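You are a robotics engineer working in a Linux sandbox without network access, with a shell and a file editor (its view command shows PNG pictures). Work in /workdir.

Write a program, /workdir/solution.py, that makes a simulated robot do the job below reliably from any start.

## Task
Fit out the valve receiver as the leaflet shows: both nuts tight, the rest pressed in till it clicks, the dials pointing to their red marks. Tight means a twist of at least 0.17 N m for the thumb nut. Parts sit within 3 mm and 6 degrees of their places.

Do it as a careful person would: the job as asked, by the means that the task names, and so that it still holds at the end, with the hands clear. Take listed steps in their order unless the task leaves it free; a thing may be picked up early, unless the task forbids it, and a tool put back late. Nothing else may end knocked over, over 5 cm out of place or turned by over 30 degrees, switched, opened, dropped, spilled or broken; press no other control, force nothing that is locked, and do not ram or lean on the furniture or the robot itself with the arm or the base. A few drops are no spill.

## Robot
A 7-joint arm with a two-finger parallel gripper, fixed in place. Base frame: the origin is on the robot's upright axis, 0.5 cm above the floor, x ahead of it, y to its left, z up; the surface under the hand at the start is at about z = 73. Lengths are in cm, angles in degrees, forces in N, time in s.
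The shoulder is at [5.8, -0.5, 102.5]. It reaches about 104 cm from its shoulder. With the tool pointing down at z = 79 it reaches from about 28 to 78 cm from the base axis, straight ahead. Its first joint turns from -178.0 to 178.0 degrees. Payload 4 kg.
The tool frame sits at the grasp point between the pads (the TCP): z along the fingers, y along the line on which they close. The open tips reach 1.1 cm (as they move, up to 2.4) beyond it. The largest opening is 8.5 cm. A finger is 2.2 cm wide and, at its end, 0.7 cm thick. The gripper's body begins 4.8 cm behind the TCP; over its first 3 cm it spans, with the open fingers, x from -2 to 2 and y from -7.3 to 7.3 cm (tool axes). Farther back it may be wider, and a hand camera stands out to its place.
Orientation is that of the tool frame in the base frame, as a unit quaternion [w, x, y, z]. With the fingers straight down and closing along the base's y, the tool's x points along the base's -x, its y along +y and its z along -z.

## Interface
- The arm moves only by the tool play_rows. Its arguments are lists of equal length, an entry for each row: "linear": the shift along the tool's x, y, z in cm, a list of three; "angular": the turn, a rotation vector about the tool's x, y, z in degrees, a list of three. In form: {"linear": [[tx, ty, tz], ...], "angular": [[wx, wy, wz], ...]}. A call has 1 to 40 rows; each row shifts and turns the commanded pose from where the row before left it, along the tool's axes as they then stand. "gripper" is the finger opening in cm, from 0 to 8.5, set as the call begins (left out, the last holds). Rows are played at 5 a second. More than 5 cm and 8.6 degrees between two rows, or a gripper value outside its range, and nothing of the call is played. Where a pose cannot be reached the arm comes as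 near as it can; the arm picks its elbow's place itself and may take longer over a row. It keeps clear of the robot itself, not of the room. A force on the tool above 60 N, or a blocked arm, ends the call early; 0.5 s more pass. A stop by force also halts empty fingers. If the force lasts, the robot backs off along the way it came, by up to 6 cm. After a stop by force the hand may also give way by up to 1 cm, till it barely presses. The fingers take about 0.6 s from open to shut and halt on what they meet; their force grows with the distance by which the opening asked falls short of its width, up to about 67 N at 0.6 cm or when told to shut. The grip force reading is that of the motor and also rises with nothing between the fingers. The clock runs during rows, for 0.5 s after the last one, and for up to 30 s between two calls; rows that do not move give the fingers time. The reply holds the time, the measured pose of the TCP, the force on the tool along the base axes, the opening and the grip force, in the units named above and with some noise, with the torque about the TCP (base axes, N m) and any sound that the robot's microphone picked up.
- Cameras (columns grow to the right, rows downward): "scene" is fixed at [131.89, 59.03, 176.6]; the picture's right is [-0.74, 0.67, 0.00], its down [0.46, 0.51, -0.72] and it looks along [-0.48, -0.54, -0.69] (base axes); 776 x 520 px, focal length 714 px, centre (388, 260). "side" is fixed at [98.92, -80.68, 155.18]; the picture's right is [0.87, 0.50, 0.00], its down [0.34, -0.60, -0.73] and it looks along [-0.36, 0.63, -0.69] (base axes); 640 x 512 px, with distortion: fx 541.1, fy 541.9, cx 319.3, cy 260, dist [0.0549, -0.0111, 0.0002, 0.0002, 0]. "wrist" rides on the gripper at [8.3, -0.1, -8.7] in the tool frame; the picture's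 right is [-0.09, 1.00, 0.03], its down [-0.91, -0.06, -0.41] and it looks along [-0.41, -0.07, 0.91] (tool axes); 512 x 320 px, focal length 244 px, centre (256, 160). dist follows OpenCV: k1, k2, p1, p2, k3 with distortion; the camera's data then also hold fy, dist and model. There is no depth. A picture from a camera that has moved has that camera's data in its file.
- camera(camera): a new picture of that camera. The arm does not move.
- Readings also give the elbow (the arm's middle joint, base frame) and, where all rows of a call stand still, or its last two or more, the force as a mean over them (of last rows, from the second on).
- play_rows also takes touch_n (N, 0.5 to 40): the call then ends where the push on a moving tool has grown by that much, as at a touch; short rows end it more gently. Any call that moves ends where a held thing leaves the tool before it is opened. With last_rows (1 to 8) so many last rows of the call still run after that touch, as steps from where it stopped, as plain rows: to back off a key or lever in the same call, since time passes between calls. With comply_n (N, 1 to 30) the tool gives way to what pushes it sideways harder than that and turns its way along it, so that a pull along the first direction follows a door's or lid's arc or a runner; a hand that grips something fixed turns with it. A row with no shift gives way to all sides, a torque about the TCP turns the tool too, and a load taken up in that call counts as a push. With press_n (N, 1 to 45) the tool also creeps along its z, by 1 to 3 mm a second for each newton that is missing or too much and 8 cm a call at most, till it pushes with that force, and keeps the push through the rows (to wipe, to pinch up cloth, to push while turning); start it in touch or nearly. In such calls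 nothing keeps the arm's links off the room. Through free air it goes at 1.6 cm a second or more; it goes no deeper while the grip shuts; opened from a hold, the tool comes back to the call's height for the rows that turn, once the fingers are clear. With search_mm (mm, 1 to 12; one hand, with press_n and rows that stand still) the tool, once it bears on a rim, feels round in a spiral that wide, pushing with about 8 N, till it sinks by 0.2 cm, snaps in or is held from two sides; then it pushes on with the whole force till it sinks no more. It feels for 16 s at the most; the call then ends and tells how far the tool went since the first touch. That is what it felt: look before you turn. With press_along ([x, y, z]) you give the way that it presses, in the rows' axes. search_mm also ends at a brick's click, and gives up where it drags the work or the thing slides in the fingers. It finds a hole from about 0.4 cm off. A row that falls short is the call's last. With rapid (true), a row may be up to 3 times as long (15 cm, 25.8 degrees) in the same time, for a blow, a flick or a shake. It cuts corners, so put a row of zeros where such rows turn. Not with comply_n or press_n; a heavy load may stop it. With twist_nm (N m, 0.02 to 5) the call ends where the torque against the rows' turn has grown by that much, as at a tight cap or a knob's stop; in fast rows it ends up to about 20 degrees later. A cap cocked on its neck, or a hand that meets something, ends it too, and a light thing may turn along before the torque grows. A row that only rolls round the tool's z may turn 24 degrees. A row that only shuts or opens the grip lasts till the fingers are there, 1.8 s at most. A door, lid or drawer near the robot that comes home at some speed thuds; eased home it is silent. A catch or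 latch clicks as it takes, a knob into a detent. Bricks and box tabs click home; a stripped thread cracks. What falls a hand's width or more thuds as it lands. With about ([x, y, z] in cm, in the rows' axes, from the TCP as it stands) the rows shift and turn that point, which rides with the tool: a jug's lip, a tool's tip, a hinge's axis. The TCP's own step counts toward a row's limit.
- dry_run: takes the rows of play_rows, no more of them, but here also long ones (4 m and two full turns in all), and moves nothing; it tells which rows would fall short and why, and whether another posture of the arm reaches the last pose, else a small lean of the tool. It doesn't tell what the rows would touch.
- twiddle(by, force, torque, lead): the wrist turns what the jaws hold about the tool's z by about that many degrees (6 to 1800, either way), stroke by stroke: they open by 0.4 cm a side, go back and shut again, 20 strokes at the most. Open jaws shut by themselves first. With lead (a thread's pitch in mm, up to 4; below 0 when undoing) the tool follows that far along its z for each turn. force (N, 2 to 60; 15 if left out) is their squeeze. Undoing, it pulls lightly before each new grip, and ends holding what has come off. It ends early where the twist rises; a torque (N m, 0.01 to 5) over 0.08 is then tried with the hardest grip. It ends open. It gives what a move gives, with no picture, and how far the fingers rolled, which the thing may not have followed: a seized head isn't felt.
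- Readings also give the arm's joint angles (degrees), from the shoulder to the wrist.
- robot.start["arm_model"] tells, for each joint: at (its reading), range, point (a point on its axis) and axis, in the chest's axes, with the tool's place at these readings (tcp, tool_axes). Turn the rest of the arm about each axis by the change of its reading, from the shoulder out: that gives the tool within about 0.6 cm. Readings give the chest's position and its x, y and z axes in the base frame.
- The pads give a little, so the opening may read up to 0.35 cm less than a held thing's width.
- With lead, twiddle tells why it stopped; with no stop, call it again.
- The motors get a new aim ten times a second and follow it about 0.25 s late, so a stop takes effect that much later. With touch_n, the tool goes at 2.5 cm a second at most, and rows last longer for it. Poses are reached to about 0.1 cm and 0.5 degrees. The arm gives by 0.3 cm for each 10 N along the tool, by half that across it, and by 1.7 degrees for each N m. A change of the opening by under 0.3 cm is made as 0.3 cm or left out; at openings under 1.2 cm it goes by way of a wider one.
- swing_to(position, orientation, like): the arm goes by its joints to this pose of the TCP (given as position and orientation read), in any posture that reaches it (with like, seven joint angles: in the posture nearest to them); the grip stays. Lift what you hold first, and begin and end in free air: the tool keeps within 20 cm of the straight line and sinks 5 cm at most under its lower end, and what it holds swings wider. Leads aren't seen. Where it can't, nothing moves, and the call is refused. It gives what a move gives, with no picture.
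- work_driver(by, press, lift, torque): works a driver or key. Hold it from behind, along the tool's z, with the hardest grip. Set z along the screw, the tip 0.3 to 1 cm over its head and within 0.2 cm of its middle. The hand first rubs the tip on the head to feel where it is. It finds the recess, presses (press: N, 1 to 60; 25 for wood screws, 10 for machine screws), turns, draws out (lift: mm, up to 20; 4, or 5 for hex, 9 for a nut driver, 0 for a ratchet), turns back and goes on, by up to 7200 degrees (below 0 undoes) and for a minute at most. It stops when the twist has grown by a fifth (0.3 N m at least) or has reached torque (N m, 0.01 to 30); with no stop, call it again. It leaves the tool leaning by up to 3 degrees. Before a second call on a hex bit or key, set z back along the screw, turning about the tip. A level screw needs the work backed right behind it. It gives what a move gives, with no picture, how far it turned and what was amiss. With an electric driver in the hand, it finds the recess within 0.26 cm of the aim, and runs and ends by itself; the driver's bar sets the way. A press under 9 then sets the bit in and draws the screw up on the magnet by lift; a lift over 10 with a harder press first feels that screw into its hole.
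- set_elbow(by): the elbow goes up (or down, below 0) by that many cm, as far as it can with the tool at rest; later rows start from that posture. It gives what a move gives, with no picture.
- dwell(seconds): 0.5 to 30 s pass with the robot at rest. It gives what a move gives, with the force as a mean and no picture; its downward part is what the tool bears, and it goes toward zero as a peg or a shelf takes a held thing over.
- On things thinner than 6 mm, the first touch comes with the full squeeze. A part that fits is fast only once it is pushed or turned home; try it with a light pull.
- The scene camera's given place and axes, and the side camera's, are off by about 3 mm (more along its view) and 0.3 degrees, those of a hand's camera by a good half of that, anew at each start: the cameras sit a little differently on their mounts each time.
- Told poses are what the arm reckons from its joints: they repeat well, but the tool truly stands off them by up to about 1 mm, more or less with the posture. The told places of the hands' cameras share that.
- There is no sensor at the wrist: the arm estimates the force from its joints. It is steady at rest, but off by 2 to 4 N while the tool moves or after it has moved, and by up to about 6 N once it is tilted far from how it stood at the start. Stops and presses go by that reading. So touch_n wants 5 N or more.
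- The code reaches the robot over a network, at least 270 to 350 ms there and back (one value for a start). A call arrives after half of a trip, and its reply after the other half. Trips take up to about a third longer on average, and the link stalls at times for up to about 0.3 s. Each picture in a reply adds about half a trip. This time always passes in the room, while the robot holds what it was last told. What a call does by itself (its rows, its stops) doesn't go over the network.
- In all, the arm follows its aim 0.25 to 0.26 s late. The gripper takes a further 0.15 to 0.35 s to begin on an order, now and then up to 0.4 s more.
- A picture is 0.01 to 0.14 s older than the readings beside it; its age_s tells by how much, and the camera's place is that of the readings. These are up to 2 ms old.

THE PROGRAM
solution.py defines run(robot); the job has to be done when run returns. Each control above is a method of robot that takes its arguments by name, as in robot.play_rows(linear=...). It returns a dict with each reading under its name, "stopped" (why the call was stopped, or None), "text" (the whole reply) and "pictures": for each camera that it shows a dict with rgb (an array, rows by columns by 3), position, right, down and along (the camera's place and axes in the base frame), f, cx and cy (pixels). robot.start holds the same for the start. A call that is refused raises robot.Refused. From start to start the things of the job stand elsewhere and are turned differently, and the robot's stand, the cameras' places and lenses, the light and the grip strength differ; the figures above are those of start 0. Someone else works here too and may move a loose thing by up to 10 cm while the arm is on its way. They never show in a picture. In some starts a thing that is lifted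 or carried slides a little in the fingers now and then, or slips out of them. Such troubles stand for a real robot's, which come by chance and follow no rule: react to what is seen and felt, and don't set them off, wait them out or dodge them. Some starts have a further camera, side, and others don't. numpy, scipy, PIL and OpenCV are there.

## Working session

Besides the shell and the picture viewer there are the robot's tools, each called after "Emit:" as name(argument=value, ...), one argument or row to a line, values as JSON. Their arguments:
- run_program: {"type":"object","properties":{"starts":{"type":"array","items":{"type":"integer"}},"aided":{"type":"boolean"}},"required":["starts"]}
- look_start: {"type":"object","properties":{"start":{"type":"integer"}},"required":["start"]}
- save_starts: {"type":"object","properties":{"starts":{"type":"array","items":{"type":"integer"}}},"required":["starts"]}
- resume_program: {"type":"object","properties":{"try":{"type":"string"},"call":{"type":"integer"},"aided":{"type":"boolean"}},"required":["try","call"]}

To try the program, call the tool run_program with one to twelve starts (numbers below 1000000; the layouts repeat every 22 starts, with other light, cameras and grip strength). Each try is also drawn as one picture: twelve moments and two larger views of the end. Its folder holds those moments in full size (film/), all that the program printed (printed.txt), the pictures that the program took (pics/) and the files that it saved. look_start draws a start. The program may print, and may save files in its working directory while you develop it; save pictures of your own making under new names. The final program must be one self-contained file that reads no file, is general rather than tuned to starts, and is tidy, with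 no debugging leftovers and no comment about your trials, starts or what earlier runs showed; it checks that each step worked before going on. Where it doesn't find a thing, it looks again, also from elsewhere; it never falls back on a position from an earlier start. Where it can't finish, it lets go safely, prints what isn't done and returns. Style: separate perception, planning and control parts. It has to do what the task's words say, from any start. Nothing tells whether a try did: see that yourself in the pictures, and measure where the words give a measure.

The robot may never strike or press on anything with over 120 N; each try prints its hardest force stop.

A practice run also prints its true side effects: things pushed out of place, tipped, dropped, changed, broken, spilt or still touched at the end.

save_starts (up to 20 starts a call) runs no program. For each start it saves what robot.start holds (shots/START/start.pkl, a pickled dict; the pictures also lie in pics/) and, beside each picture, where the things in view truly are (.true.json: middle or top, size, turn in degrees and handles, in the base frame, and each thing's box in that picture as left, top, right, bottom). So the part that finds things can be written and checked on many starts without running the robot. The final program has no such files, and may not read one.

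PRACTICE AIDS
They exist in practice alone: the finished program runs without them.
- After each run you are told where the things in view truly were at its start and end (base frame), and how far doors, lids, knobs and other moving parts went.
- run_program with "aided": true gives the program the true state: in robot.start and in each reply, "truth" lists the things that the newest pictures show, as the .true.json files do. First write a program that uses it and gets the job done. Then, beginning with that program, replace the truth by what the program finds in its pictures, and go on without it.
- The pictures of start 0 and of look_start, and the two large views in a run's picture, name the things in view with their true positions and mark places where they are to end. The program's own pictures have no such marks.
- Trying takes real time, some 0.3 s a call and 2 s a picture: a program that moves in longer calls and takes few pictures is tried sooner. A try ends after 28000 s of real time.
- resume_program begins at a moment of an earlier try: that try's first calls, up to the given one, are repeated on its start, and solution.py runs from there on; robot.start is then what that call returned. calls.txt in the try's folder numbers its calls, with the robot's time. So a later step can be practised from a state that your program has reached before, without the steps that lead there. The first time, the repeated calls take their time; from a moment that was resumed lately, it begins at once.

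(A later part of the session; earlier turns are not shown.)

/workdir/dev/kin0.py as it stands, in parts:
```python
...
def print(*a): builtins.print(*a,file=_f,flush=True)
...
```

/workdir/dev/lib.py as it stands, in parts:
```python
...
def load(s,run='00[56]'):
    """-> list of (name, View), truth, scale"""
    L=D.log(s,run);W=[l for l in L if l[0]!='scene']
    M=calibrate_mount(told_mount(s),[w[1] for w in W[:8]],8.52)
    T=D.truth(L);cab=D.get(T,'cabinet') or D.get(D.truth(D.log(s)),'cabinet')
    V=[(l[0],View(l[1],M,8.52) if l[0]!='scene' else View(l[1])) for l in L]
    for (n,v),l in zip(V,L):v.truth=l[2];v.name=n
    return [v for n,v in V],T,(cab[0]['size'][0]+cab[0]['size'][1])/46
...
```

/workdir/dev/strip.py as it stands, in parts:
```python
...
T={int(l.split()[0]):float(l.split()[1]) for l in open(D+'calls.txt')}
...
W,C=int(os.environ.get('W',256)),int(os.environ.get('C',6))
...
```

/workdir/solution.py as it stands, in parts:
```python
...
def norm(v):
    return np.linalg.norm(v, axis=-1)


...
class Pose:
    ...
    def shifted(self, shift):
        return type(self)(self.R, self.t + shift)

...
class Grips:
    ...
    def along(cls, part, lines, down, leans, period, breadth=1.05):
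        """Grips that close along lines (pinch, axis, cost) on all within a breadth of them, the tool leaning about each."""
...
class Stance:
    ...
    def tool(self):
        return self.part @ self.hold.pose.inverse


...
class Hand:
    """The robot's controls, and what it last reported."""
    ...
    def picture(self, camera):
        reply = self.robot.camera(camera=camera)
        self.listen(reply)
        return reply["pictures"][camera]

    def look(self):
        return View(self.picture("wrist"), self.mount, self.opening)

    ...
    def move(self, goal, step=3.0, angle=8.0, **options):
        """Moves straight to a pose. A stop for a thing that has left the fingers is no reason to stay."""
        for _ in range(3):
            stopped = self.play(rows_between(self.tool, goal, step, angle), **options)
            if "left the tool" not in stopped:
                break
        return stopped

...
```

View /workdir/tmp/a.png

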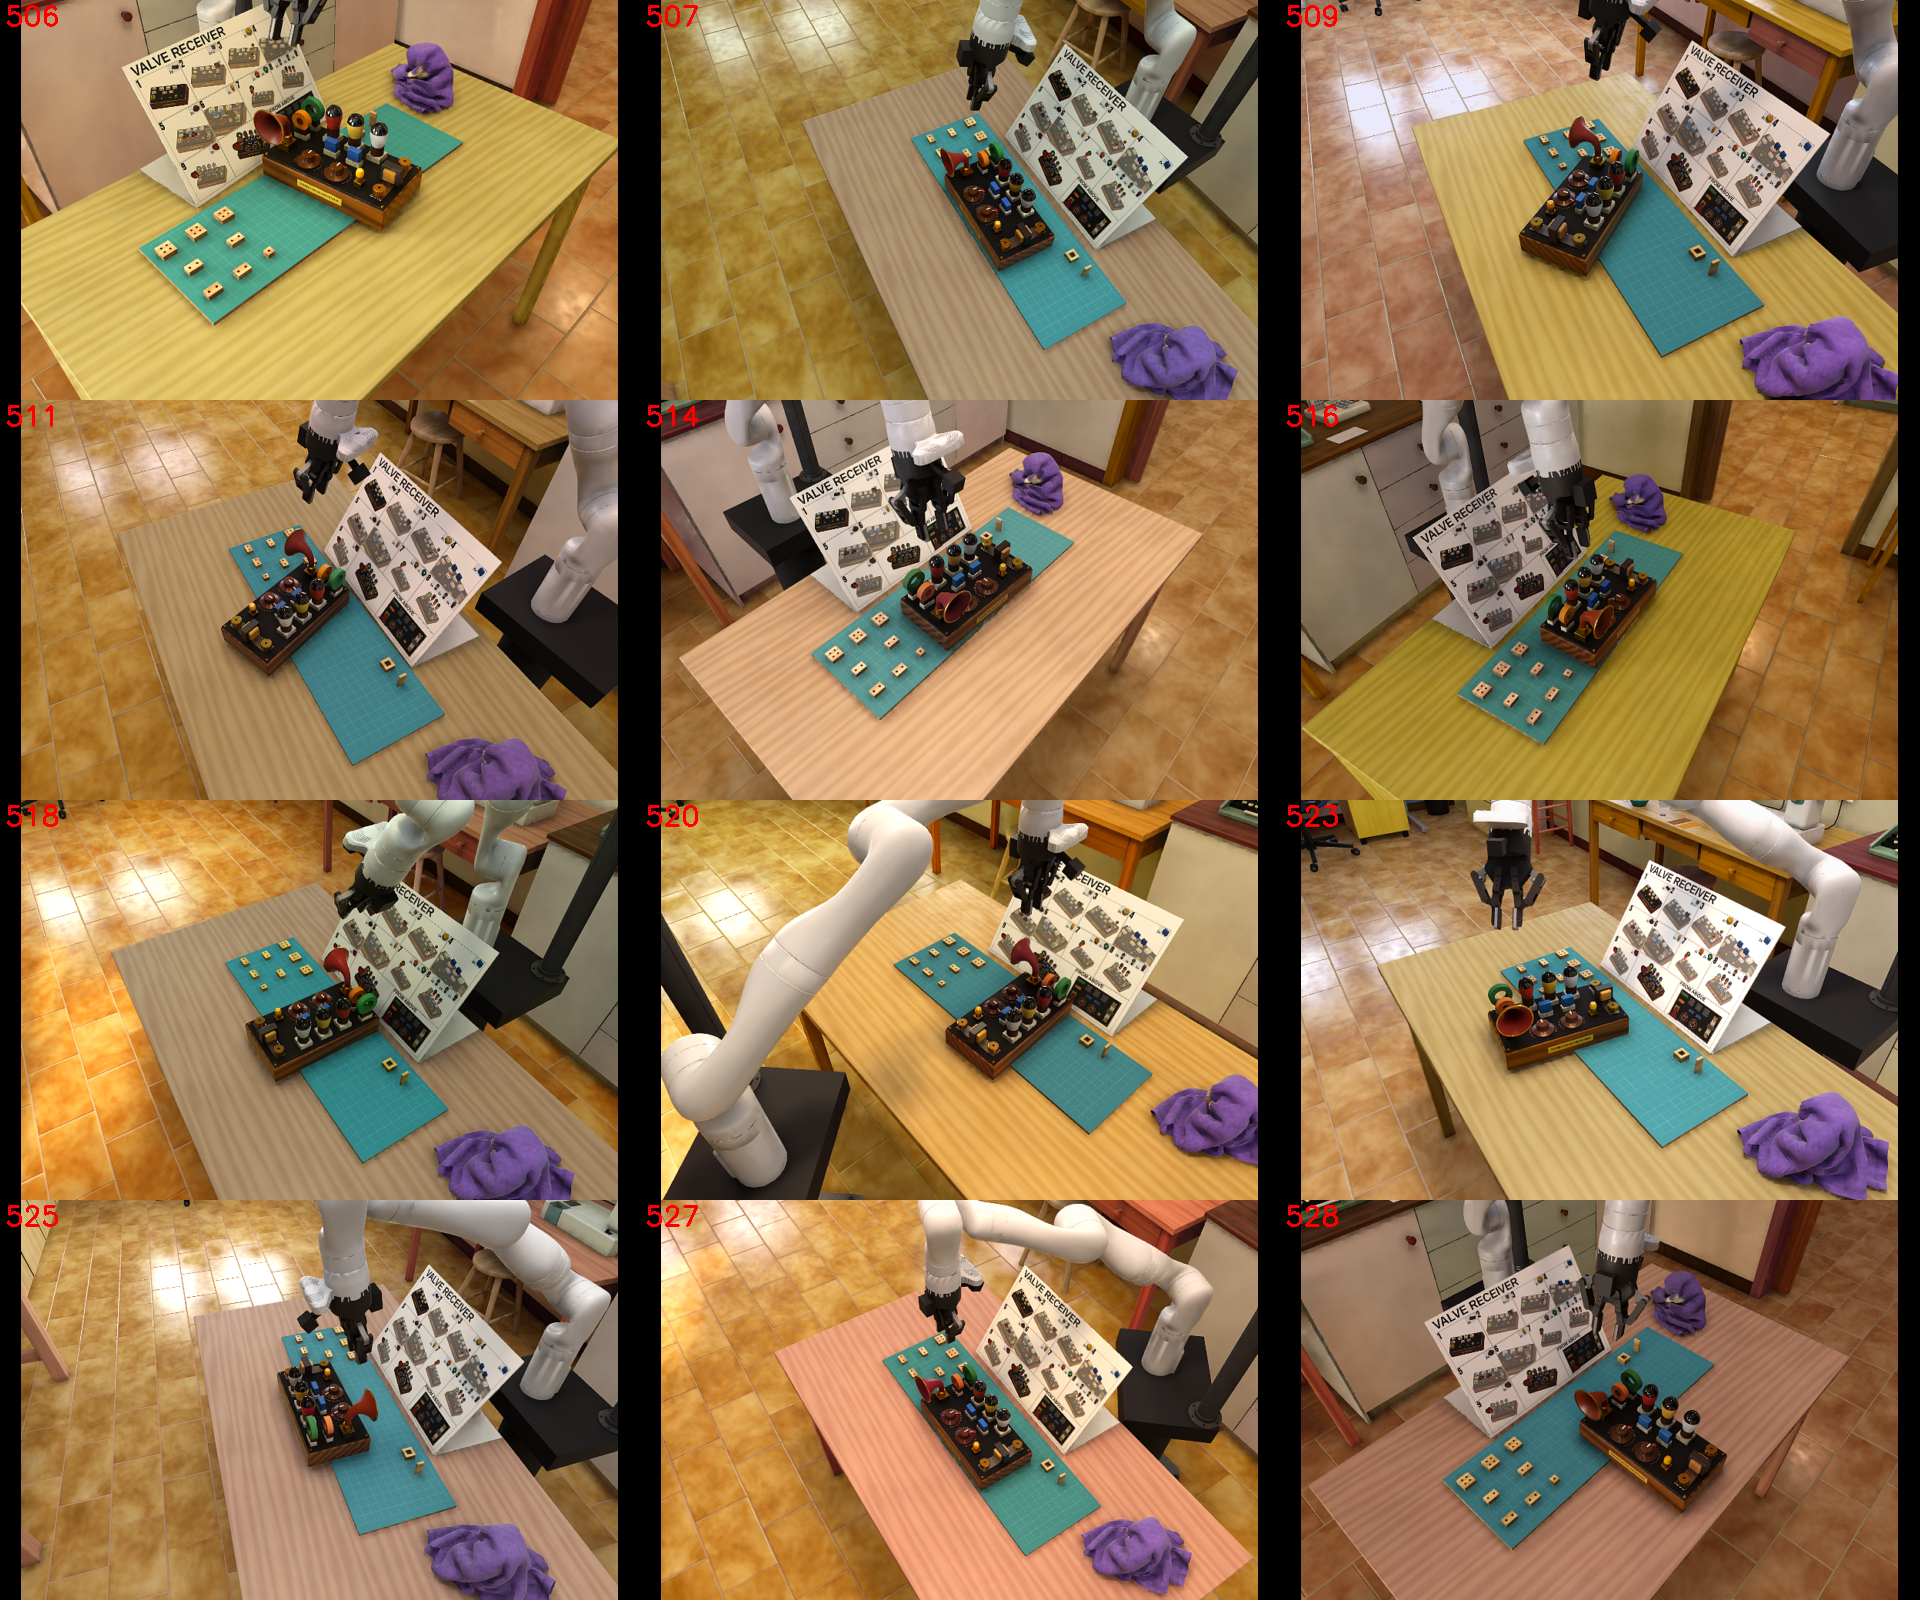

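View /workdir/runs/041_start506/film.png

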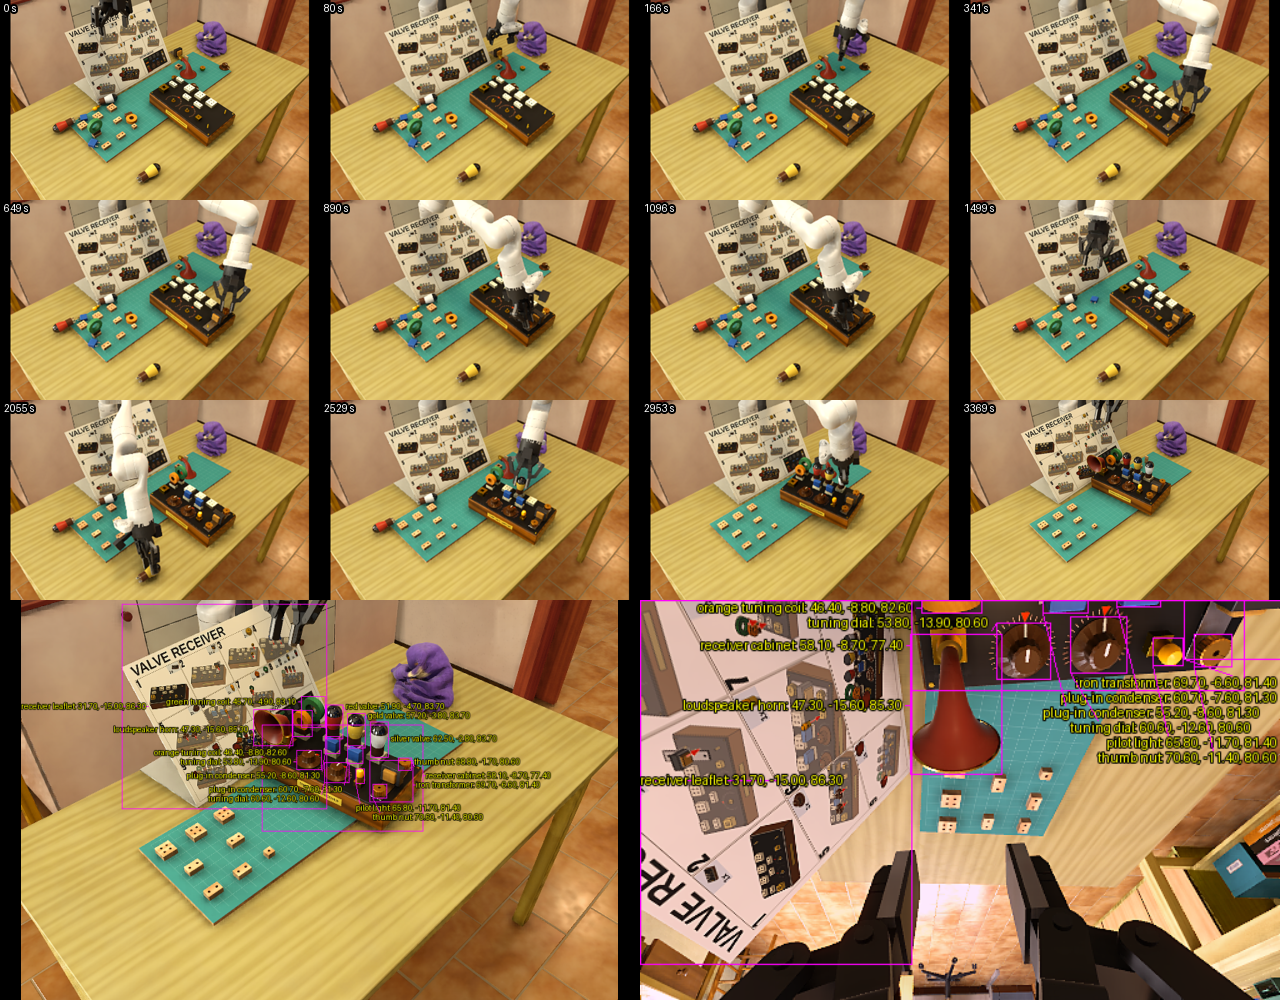

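```bash
cd /workdir && W=320 C=6 python dev/strip.py 41_506 2860 3370; awk '$2>2900 && $2<3150' runs/041_start506/calls.txt | awk '{printf "%s:%s:%s  ", $1,$2,substr($4,1,4)}'
```

```text
43 pictures 240 240
1295:2900.4:came  1296:2902.2:play  1297:2906.4:play  1298:2910.9:play  1299:2915.4:play  1300:2920.0:play  1301:2920.4:came  1302:2922.2:play  1303:2925.9:play  1304:2930.4:play  1305:2930.8:came  1306:2932.6:play  1307:2936.1:play  1308:2940.6:play  1309:2941.0:came  1310:2942.8:play  1311:2944.6:play  1312:2946.7:play  1313:2948.8:play  1314:2950.8:play  1315:2952.8:play  1316:2953.3:came  1317:2955.5:play  1318:2957.5:play  1319:2959.5:play  1320:2962.1:play  1321:2962.5:came  1322:2968.5:swin  1323:2970.7:swin  1324:2972.8:play  1325:2973.2:came  1326:2977.4:swin  1327:2977.8:came  1328:2982.7:swin  1329:2984.8:play  1330:2985.2:came  1331:2987.1:play  1332:2987.6:came  1333:2989.7:play  1334:2993.6:swin  1335:2995.7:play  1336:2996.2:came  1337:2998.0:play  1338:2998.4:came  1339:3000.1:play  1340:3003.4:play  1341:3007.9:play  1342:3008.2:came  1343:3010.1:play  1344:3013.7:play  1345:3018.1:play  1346:3018.5:came  1347:3020.3:play  1348:3024.4:play  1349:3028.9:play  1350:3029.3:came  1351:3031.1:play  1352:3034.9:play  1353:3039.5:play  1354:3039.9:came  1355:3041.9:play  1356:3045.7:play  1357:3050.2:play  1358:3054.7:play  1359:3056.8:play  1360:3058.9:play  1361:3061.0:play  1362:3063.1:play  1363:3064.8:play  1364:3066.5:play  1365:3066.9:came  1366:3068.8:play  1367:3074.6:swin  1368:3077.8:play  1369:3078.2:came  1370:3083.8:swin  1371:3085.8:play  1372:3086.2:came  1373:3093.3:play  1374:3097.2:swin  1375:3099.3:play  1376:3099.7:came  1377:3102.4:play  1378:3104.3:play  1379:3106.6:play  1380:3107.1:came  1381:3111.7:play  1382:3113.5:swin  1383:3115.6:play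  1384:3115.9:came  1385:3119.0:swin  1386:3121.0:play  1387:3121.4:came  1388:3128.2:swin  1389:3128.6:came  1390:3136.4:swin  1391:3139.8:play  1392:3140.1:came  1393:3148.7:play  
```

View /workdir/tmp/a.png

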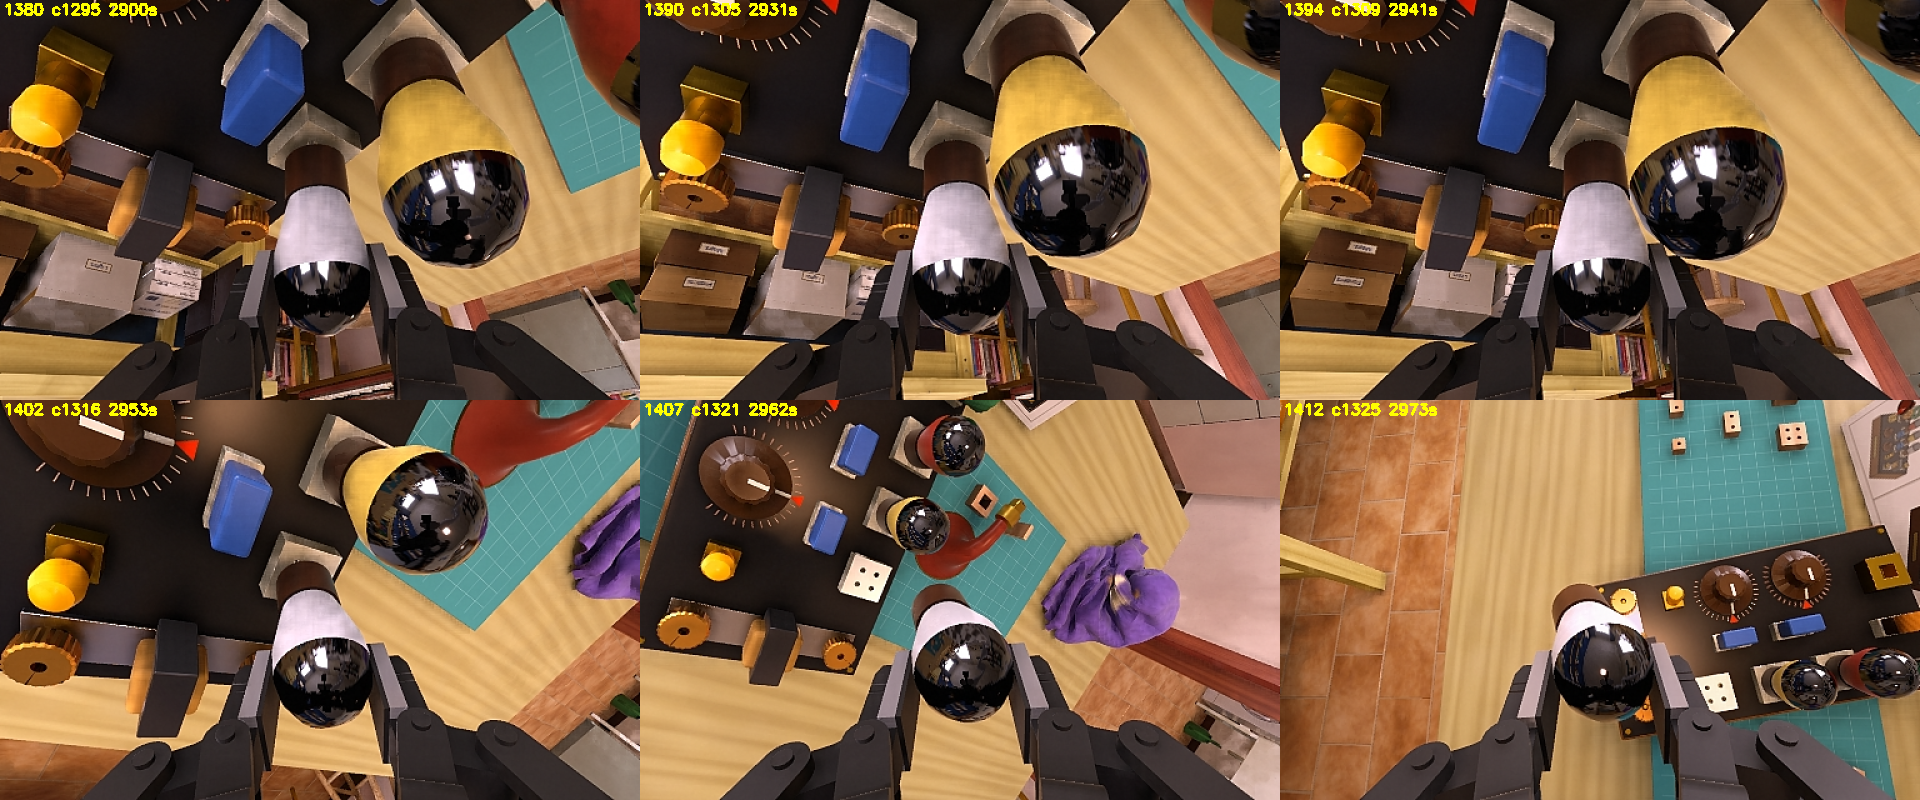

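```bash
cd /workdir; cmp solution.py tmp/solution_040.py && echo same; python - <<'E'
import json,glob,os,numpy as np
np.set_printoptions(precision=2,suppress=True)
fs=sorted(glob.glob('runs/041_start506/pics/*_wrist.json'),key=lambda f:int(os.path.basename(f).split('_')[0]))
d0=json.load(open(fs[0]));print({k:v for k,v in d0.items()})
C0=np.c_[d0['right'],d0['down'],d0['along']];T0=np.diag([-1.,1,-1]);M=T0.T@C0
for f in fs:
    n=int(os.path.basename(f).split('_')[0])
    if 1335<n<1455:
        d=json.load(open(f));C=np.c_[d['right'],d['down'],d['along']];T=C@M.T
        p=np.array(d['position'])-T@[8.3,-.1,-8.7];w=p-30.95*T[:,2]-[6,0,102.5]
        print(n,'tcp',p,'axis',T[:,2],'stretch %.1f'%np.linalg.norm(w))
E
W=640 C=3 python dev/strip.py 41_506 1380,1390,1394,1402,1407,1412; ls runs/041_start506/film
```

```text
same
{'position': [40.1, -25.6, 113.27], 'right': [0.0653, 0.9976, 0.0211], 'down': [0.9121, -0.0683, 0.4042], 'along': [0.4048, -0.0072, -0.9144], 'f': 258.7, 'cx': 256.0, 'cy': 160.0, 'age_s': 0.098}
1339 tcp [78.13 -6.56 89.7 ] axis [ 0.35  0.37 -0.86] stretch 65.4
1341 tcp [78.16 -6.5  88.48] axis [ 0.35  0.36 -0.87] stretch 65.2
1346 tcp [78.03 -6.41 87.34] axis [ 0.35  0.36 -0.86] stretch 64.7
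1350 tcp [78.23 -6.22 87.27] axis [ 0.36  0.35 -0.87] stretch 64.6
1354 tcp [78.34 -6.28 87.27] axis [ 0.35  0.36 -0.87] stretch 65.0
1358 tcp [78.4  -6.16 87.23] axis [ 0.35  0.35 -0.87] stretch 65.0
1362 tcp [78.43 -6.1  87.2 ] axis [ 0.35  0.35 -0.87] stretch 64.8
1366 tcp [78.6  -5.95 87.19] axis [ 0.36  0.34 -0.87] stretch 64.5
1370 tcp [78.56 -6.03 87.2 ] axis [ 0.34  0.36 -0.87] stretch 65.3
1374 tcp [78.41 -6.14 87.21] axis [ 0.37  0.34 -0.86] stretch 64.2
1380 tcp [78.17 -6.18 87.18] axis [ 0.28  0.42 -0.86] stretch 67.4
1386 tcp [78.49 -5.94 87.1 ] axis [ 0.38  0.31 -0.87] stretch 63.7
1390 tcp [78.45 -6.   87.1 ] axis [ 0.35  0.34 -0.87] stretch 64.8
1394 tcp [78.41 -5.94 87.08] axis [ 0.37  0.33 -0.87] stretch 64.2
1402 tcp [72.29 -4.35 87.45] axis [-0.08  0.36 -0.93] stretch 71.7
1407 tcp [62.73 -3.75 97.94] axis [-0.32  0.37 -0.87] stretch 72.0
1412 tcp [69.73 -3.38 99.85] axis [ 0.12 -0.59 -0.8 ] stretch 65.6
1414 tcp [ 66.05 -23.44  97.85] axis [ 0.2   0.3  -0.93] stretch 67.6
1417 tcp [62.32 -2.47 90.01] axis [ 0.36  0.39 -0.85] stretch 49.4
1419 tcp [62.33 -2.46 88.91] axis [ 0.41  0.43 -0.8 ] stretch 47.7
1423 tcp [63.28 -1.56 89.67] axis [-0.14  0.08 -0.99] stretch 64.2
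1425 tcp [63.29 -1.55 88.5 ] axis [-0.17  0.09 -0.98] stretch 64.7
1429 tcp [63.37 -1.62 87.7 ] axis [-0.17  0.1  -0.98] stretch 64.6
1433 tcp [63.52 -1.82 87.66] axis [-0.16  0.12 -0.98] stretch 64.6
1437 tcp [63.24 -1.55 87.68] axis [-0.17  0.09 -0.98] stretch 64.6
1441 tcp [63.3  -1.75 87.7 ] axis [-0.16  0.11 -0.98] stretch 64.3
1452 tcp [63.66 -2.1  89.58] axis [-0.15  0.12 -0.98] stretch 65.0
6 pictures 240 240
00_0s.png
01_80s.png
02_166s.png
03_341s.png
04_649s.png
05_890s.png
06_1096s.png
07_1499s.png
08_2055s.png
09_2529s.png
10_2953s.png
11_3369s.png
```

View /workdir/tmp/a.png

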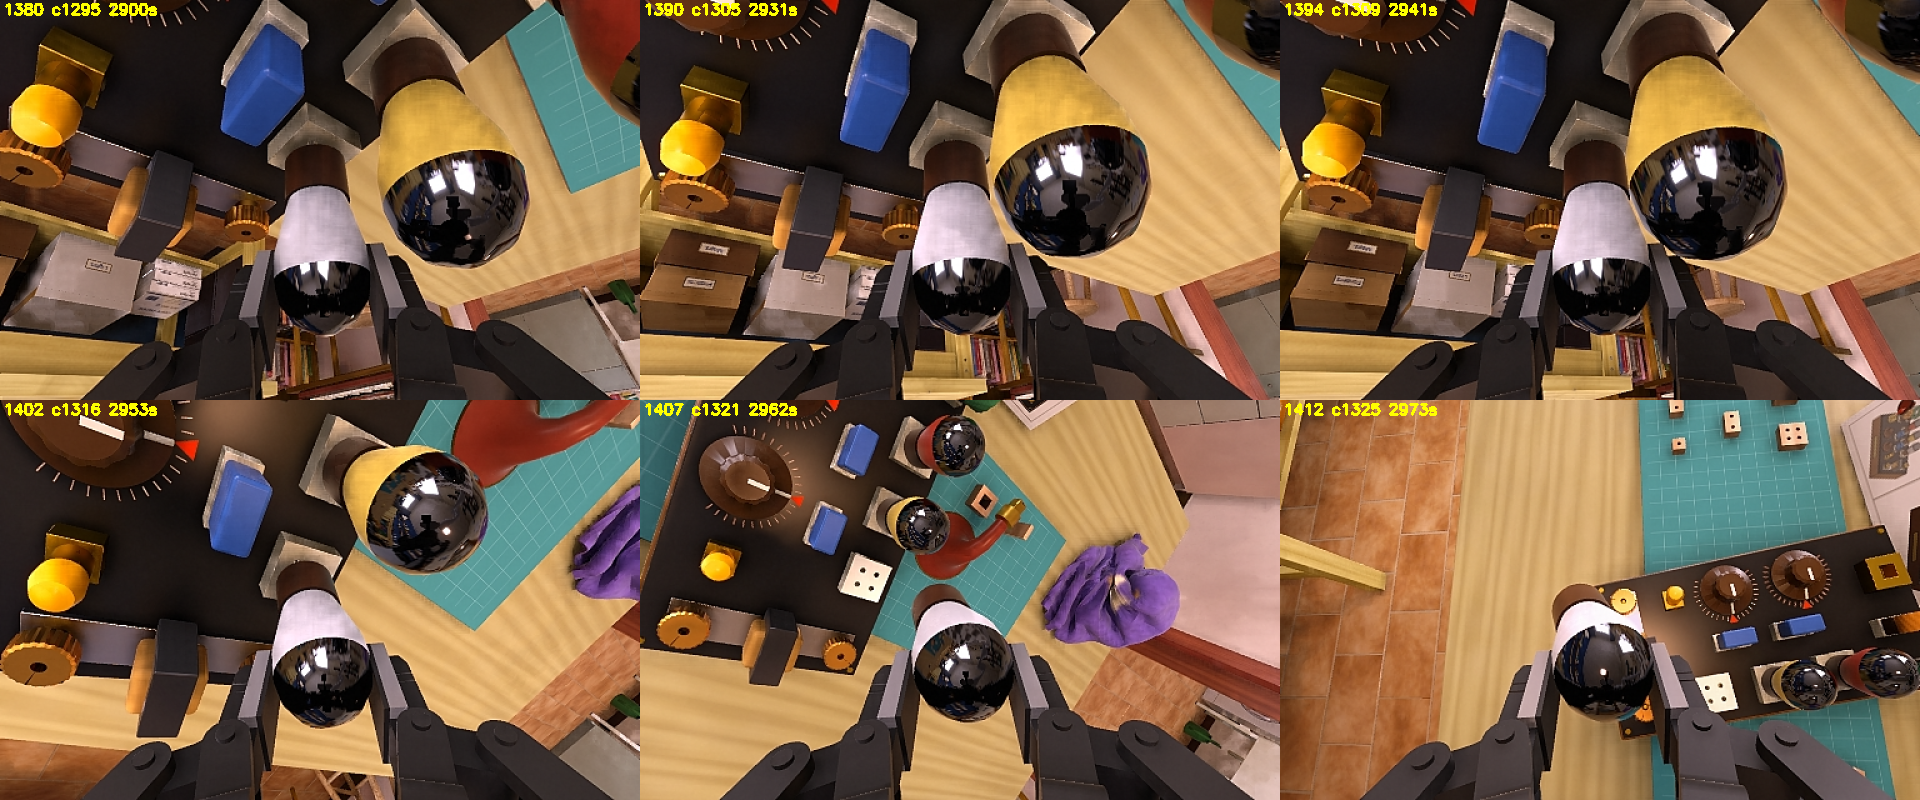

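```bash
cd /workdir
cat > tmp/diag.py <<'E'


def run(robot):
    hand = Hand(robot)
    old = hand.read

    def read(reply):
        old(reply)
        print(reply["time"], np.round(hand.tool.t, 2), np.round(hand.tool.axis, 3), "F", hand.force, "T", hand.torque, "j", hand.joints, "g", hand.opening, hand.squeeze, reply.get("stopped"), reply.get("heard"))
    hand.read = read
    read(robot.start)
    begin = hand.tool
    hand.move(hand.tool.shifted(Z * 1.6), 0.55)
    hand.look(); hand.picture("scene")
    hand.move(hand.tool.shifted(Z * 3))
    hand.look(); hand.picture("scene")
    r = robot.play_rows(linear=[(Z * 2.5 @ hand.tool.R).tolist()] * 2, angular=[[0, 0, 0]] * 2)
    print(r["text"])
E
cat tmp/solution_040.py tmp/diag.py > solution.py; sed -n 1296,1322p runs/041_start506/calls.txt
```

```text
1296 2902.2 s play_rows
1297 2906.4 s play_rows
1298 2910.9 s play_rows
1299 2915.4 s play_rows
1300 2920.0 s play_rows
1301 2920.4 s camera
1302 2922.2 s play_rows
1303 2925.9 s play_rows
1304 2930.4 s play_rows
1305 2930.8 s camera
1306 2932.6 s play_rows
1307 2936.1 s play_rows
1308 2940.6 s play_rows
1309 2941.0 s camera
1310 2942.8 s play_rows
1311 2944.6 s play_rows
1312 2946.7 s play_rows
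1313 2948.8 s play_rows
1314 2950.8 s play_rows
1315 2952.8 s play_rows
1316 2953.3 s camera
1317 2955.5 s play_rows
1318 2957.5 s play_rows
1319 2959.5 s play_rows
1320 2962.1 s play_rows
1321 2962.5 s camera
1322 2968.5 s swing_to
```

Emit:
resume_program(
  try="041_start506",
  call=1309,
  aided=false,
)

```text
start 506: the program ran to its end; ended at 2980 s after 8 calls; force stops 0; side effects: wireless silver valve is still touched; picture: runs/042_start506/film.png
truly, at the start (base frame, cm): receiver cabinet middle [72.6, -12.7, 77.3], turned -1.0 degrees; iron transformer middle [42.2, 13.1, 75.6], turned 83.0 degrees; red valve middle [45.5, -51.3, 75.0], turned -164.0 degrees; gold valve middle [81.6, -42.6, 74.7], turned -14.0 degrees; silver valve middle [45.7, -32.0, 75.4], turned 172.0 degrees; green tuning coil middle [56.8, -45.0, 77.6], turned 90.0 degrees; orange tuning coil middle [58.9, -31.3, 74.5], turned 77.0 degrees; plug-in condenser middle [59.9, -48.1, 74.5], turned -62.0 degrees; plug-in condenser middle [46.8, -44.4, 74.5], turned 155.0 degrees; tuning dial middle [63.9, -0.8, 74.9], turned -63.0 degrees; tuning dial middle [64.2, 21.4, 74.9], turned -78.0 degrees; pilot light middle [45.8, -37.3, 74.5], turned 14.0 degrees; thumb nut middle [54.3, -2.2, 74.7], turned 46.0 degrees; thumb nut middle [58.4, 12.4, 74.7], turned 175.0 degrees; loudspeaker horn middle [53.9, 5.8, 77.0], turned 79.0 degrees; receiver leaflet middle [34.2, -14.1, 86.3], turned 90.0 degrees
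truly, at the end (base frame, cm): receiver cabinet middle [73.4, -13.0, 77.2], turned 0.0 degrees; iron transformer middle [85.4, -12.9, 80.7], turned -180.0 degrees; red valve middle [65.7, -9.1, 84.5], turned 155.0 degrees; gold valve middle [87.4, -44.6, 74.7], turned 154.0 degrees; silver valve middle [78.2, -5.9, 92.6], turned -177.0 degrees; green tuning coil middle [62.2, -7.1, 83.4], turned 0.0 degrees; orange tuning coil middle [62.2, -11.0, 82.8], turned -1.0 degrees; plug-in condenser middle [76.4, -10.9, 80.6], turned 0.0 degrees; plug-in condenser middle [68.2, -11.5, 80.6], turned 42.0 degrees; tuning dial middle [75.4, -17.3, 80.3], turned 1.0 degrees; tuning dial middle [68.5, -17.3, 80.6], turned -1.0 degrees; pilot light middle [69.5, -33.1, 73.7], turned -161.0 degrees; thumb nut middle [91.8, -12.8, 74.2], turned 86.0 degrees; thumb nut middle [91.2, -10.3, 73.9], turned 130.0 degrees; loudspeaker horn middle [53.7, 5.7, 77.0], turned 79.0 degrees; teal project board middle [56.6, -14.1, 75.5], turned 90.0 degrees
2972.4 [78.25 -6.42 87.88] [ 0.369  0.339 -0.865] F [-3.5 -3.5 14.6] T [ 0.26 -0.19  0.26] j [ -13.7   54.3    4.7   58.9  -36.1   55.5 -110.2] g 3.49 49.5 None None
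2974.8 [77.96 -6.34 88.12] [ 0.358  0.339 -0.87 ] F [-0.4 -3.3 -0.7] T [ 0.47 -0.11  0.26] j [ -13.4   54.1    5.2   58.5  -35.8   56.7 -111.1] g 3.49 49.8 None None
2977.2 [77.97 -6.35 91.17] [ 0.36   0.338 -0.869] F [-3.1 -2.4 -0.8] T [ 0.32 -0.4   0.05] j [ -13.1   52.4    6.    56.3  -35.    60.1 -113.2] g 3.49 49.7 None None
time: 2979.7
position: [78.0, -6.36, 96.15]
orientation: [0.23, -0.297, 0.92, 0.109]
contact_force: [-0.8, -2.9, -1.2]
torque: [0.38, -0.1, 0.17]
grip_width: 3.49
grasp_force: 50.0
joint angles: [-12.8, 50.2, 7.2, 51.4, -33.9, 66.4, -117.0]
elbow: [37.51, -7.69, 129.29]
joints allow a turn about the tool's z of: [60.0, -320.0]
chest position: [-0.0, 0.01, 102.48]
chest axes: [[1.0, 0.0, 0.0], [0.0, 1.0, 0.0], [0.0, 0.0, 1.0]]
hardest press of base, trunk or arm so far: 61 N
stops so far: 3
```

```bash
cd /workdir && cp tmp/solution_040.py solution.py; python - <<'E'
import cv2,numpy as np
ims=[cv2.resize(cv2.imread(f'runs/041_start506/film/{n}.png')[40:380,250:620],None,fx=1.7,fy=1.7,interpolation=cv2.INTER_CUBIC) for n in ('09_2529s','10_2953s','11_3369s')]
cv2.imwrite('tmp/a.png',np.hstack(ims))
E
cat src/90_dbg.py | head -70; grep -n "#dbg" src/70_job.py src/60_control.py | cut -c1-220; ls runs/*/log.txt | wc -l
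```

```text
import os, time, pickle, builtins
np.set_printoptions(precision=2, suppress=True, linewidth=220, legacy='1.25')
_DBG = dict(file=None, truth=None, calls=0, time=0.0, n=0)


def log(*a):
    if _DBG['file']:
        builtins.print(*a, file=_DBG['file'], flush=True)


CAP, WALL_CAP, ONLY, FORCE_PUSH = 4200, 7200, (), ()


class Capped(BaseException):
    pass


class Spy:
    KNOWN = ('text', 'time', 'position', 'orientation', 'contact_force', 'torque', 'grip_width', 'grasp_force', 'joint angles', 'elbow',
             'chest position', 'chest axes', 'truth', 'pictures', "joints allow a turn about the tool's z of", 'mean force')

    def __init__(self, robot):
        self._r, self.start, self.Refused = robot, robot.start, robot.Refused
        _DBG['file'] = open('log.txt', 'w')
        _DBG['t0'] = time.time()

    def __getattr__(self, name):
        def call(**k):
            if _DBG['time'] > CAP or time.time() - _DBG['t0'] > WALL_CAP:
                raise Capped
            short = {a: (np.round(b, 2).tolist() if not isinstance(b, (str, bool)) else b) for a, b in k.items() if a not in ('linear', 'angular', 'position', 'orientation', 'like', 'press_along', 'about')}
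            if 'linear' in k:
                short = dict(n=len(k['linear']), d=np.sum(k['linear'], 0).round(2).tolist(), **short)
            try:
                r = getattr(self._r, name)(**k)
            except self.Refused as e:
                log('   .', name, 'REFUSED', e)
                raise
            finally:
                _DBG['calls'] += 1
            if r.get('truth'):
                _DBG['truth'] = r['truth']
            if name != 'camera' and 'position' in r:
                _DBG['time'] = r['time']
                ex = {a: (b.split(';')[0] if isinstance(b, str) else b) for a, b in r.items() if a not in self.KNOWN and b is not None and not a.startswith('stopped in')}
                if 'like' in k and np.abs(np.array(k['like']) - r['joint angles']).max() > 8:
                    ex['WANTED'] = np.round(k['like'])
                log('   .', _DBG['calls'], r['time'], name[:5], short, 'p', r['position'], 'F', r.get('mean force', r['contact_force']), 'T', r['torque'], 'g', r['grip_width'], r['grasp_force'],
                    'q', np.round(r['joint angles']).astype(int).tolist(), ex or '')
            return r
        return call


def truth_of(part):
    key = {'orange coil': 'orange', 'green coil': 'green', 'pilot light': 'pilot', 'thumb nut': 'nut'}.get(part.kind.name, part.kind.name)
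    ts = [t for t in _DBG['truth'] or [] if key in t['name']]
    if not ts or part.pose is None:
        return ''
    t = min(ts, key=lambda t: norm(t['centre'] - part.middle))
    return f"true-est {np.array(t['centre']) - part.middle} tilt {t['tilt']}/{angle_between(part.pose.axis, Z):.0f} yaw {t['yaw']}/{heading(part.pose.R[:, 0]):.0f}"


def overlay(view, items, centre=None, half=None, out=400):
    if centre is not None:
        u = view.project(np.array(centre)); k = out / 2 / (half * view.focal / norm(centre - view.camera.t)); off = out / 2 - k * u; size = (out, out)
    else:
        k, off, size = 1, np.zeros(2), tuple(map(int, view.size))
    im = cv2.warpAffine(view.rgb[..., ::-1].copy(), np.array([[k, 0, off[0]], [0, k, off[1]]], float), size, flags=cv2.INTER_CUBIC)
src/70_job.py:18:        log('TROUBLE', trouble)  #dbg
src/70_job.py:51:        log('hover shift', part.pose.t - stance.part.t)  #dbg
src/70_job.py:52:        report(self, 'hover', [view], part)  #dbg
src/70_job.py:61:        log('width', hand.opening, 'for', planned.width, 'arrived', arrived)  #dbg
src/70_job.py:72:        log('plan', 'direct' if stance.direct else 'relay', '%.1f' % stance.cost, 'lean', angle_between(stance.tool.axis, -Z).round(), stance.hold.contact, stance.opening, part.kind.name, 'back', stance.
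src/70_job.py:80:        report(self, 'lifted', [view], part)  #dbg
src/70_job.py:98:                log('laying %.1f' % stance.cost, 'anyhow' * anyhow, 'back' * (stance is taken), stance.part.t, stance.part.R[2])  #dbg
src/70_job.py:116:            report(self, 'seat', [view], part)  #dbg
src/70_job.py:129:        report(self, 'stuck', [view], part)  #dbg
src/70_job.py:152:            at = mouth.inverse(part.pose.t)  #dbg
src/70_job.py:157:            log('poke', spot, at, reached, 'elev %.0f' % (angle_between(sight, Z) - 90))  #dbg
src/70_job.py:159:                if self.bench.parts.index(part) in FORCE_PUSH: forces = ()  #dbg
src/70_job.py:163:            log('seen', seen)  #dbg
src/70_job.py:187:        if bench.parts.index(part) in FORCE_PUSH: return True  #dbg
src/70_job.py:189:        log('eased', bench.misfit(part).t, turn_vector(bench.misfit(part).R))  #dbg
src/70_job.py:197:        log('noclick misfit', bench.misfit(part).t, turn_vector(bench.misfit(part).R))  #dbg
src/70_job.py:198:        report(self, 'noclick', [view], part)  #dbg
src/70_job.py:219:        report(self, 'done', [view], part)  #dbg
src/70_job.py:236:                log('seating %.1f' % stance.cost, 'lean', angle_between(stance.tool.axis, -Z).round())  #dbg
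src/70_job.py:257:        log('!rake', shift)  #dbg
src/70_job.py:268:        log('stroke %.1f' % stance.cost, span, 'lean', angle_between(stance.tool.axis, -Z).round(), stance.hold.contact)  #dbg
src/70_job.py:283:        report(self, 'done',  #dbg
src/70_job.py:285:        , nut)  #dbg
src/70_job.py:294:        log('!dial error %.1f' % error)  #dbg
src/70_job.py:295:        report(self, 'dial', views, dial)  #dbg
src/70_job.py:312:        log('!pushed', hand.tool.t - stance.tool.t, 'lean', angle_between(stance.tool.axis, -Z).round())  #dbg
src/70_job.py:326:        log('!in seat', self.bench.misfit(part).t)  #dbg
src/70_job.py:336:        mark(self, part, part.effort)  #dbg
src/70_job.py:343:        for n, part in enumerate(self.bench.parts): part.done = bool(ONLY) and n not in ONLY  #dbg
src/70_job.py:359:    robot = Spy(robot)  #dbg
src/70_job.py:365:    except Capped:  #dbg
src/70_job.py:366:        return print('CAPPED', sum(part.done for part in fitter.bench.parts))  #dbg
src/60_control.py:147:        log('NUT turned %.0f borne %.2f' % (turned, borne), (start @ centre).inverse((self.tool @ centre).t))  #dbg
src/60_control.py:180:            log('!swing by rows')  #dbg
src/60_control.py:244:        log('moment', moment, 'eased', self.eased[1])  #dbg
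src/60_control.py:267:            log('pressed', force, self.place.inverse(hand.tool(self.foot)), self.offset()[1], hand.force - self.idle_force, 'lead', self.lead.ravel())  #dbg
src/60_control.py:270:        log('CLICK' if hand.clicked else 'NO CLICK', self.place.inverse(hand.tool(self.foot)), self.offset()[1])  #dbg
139
```

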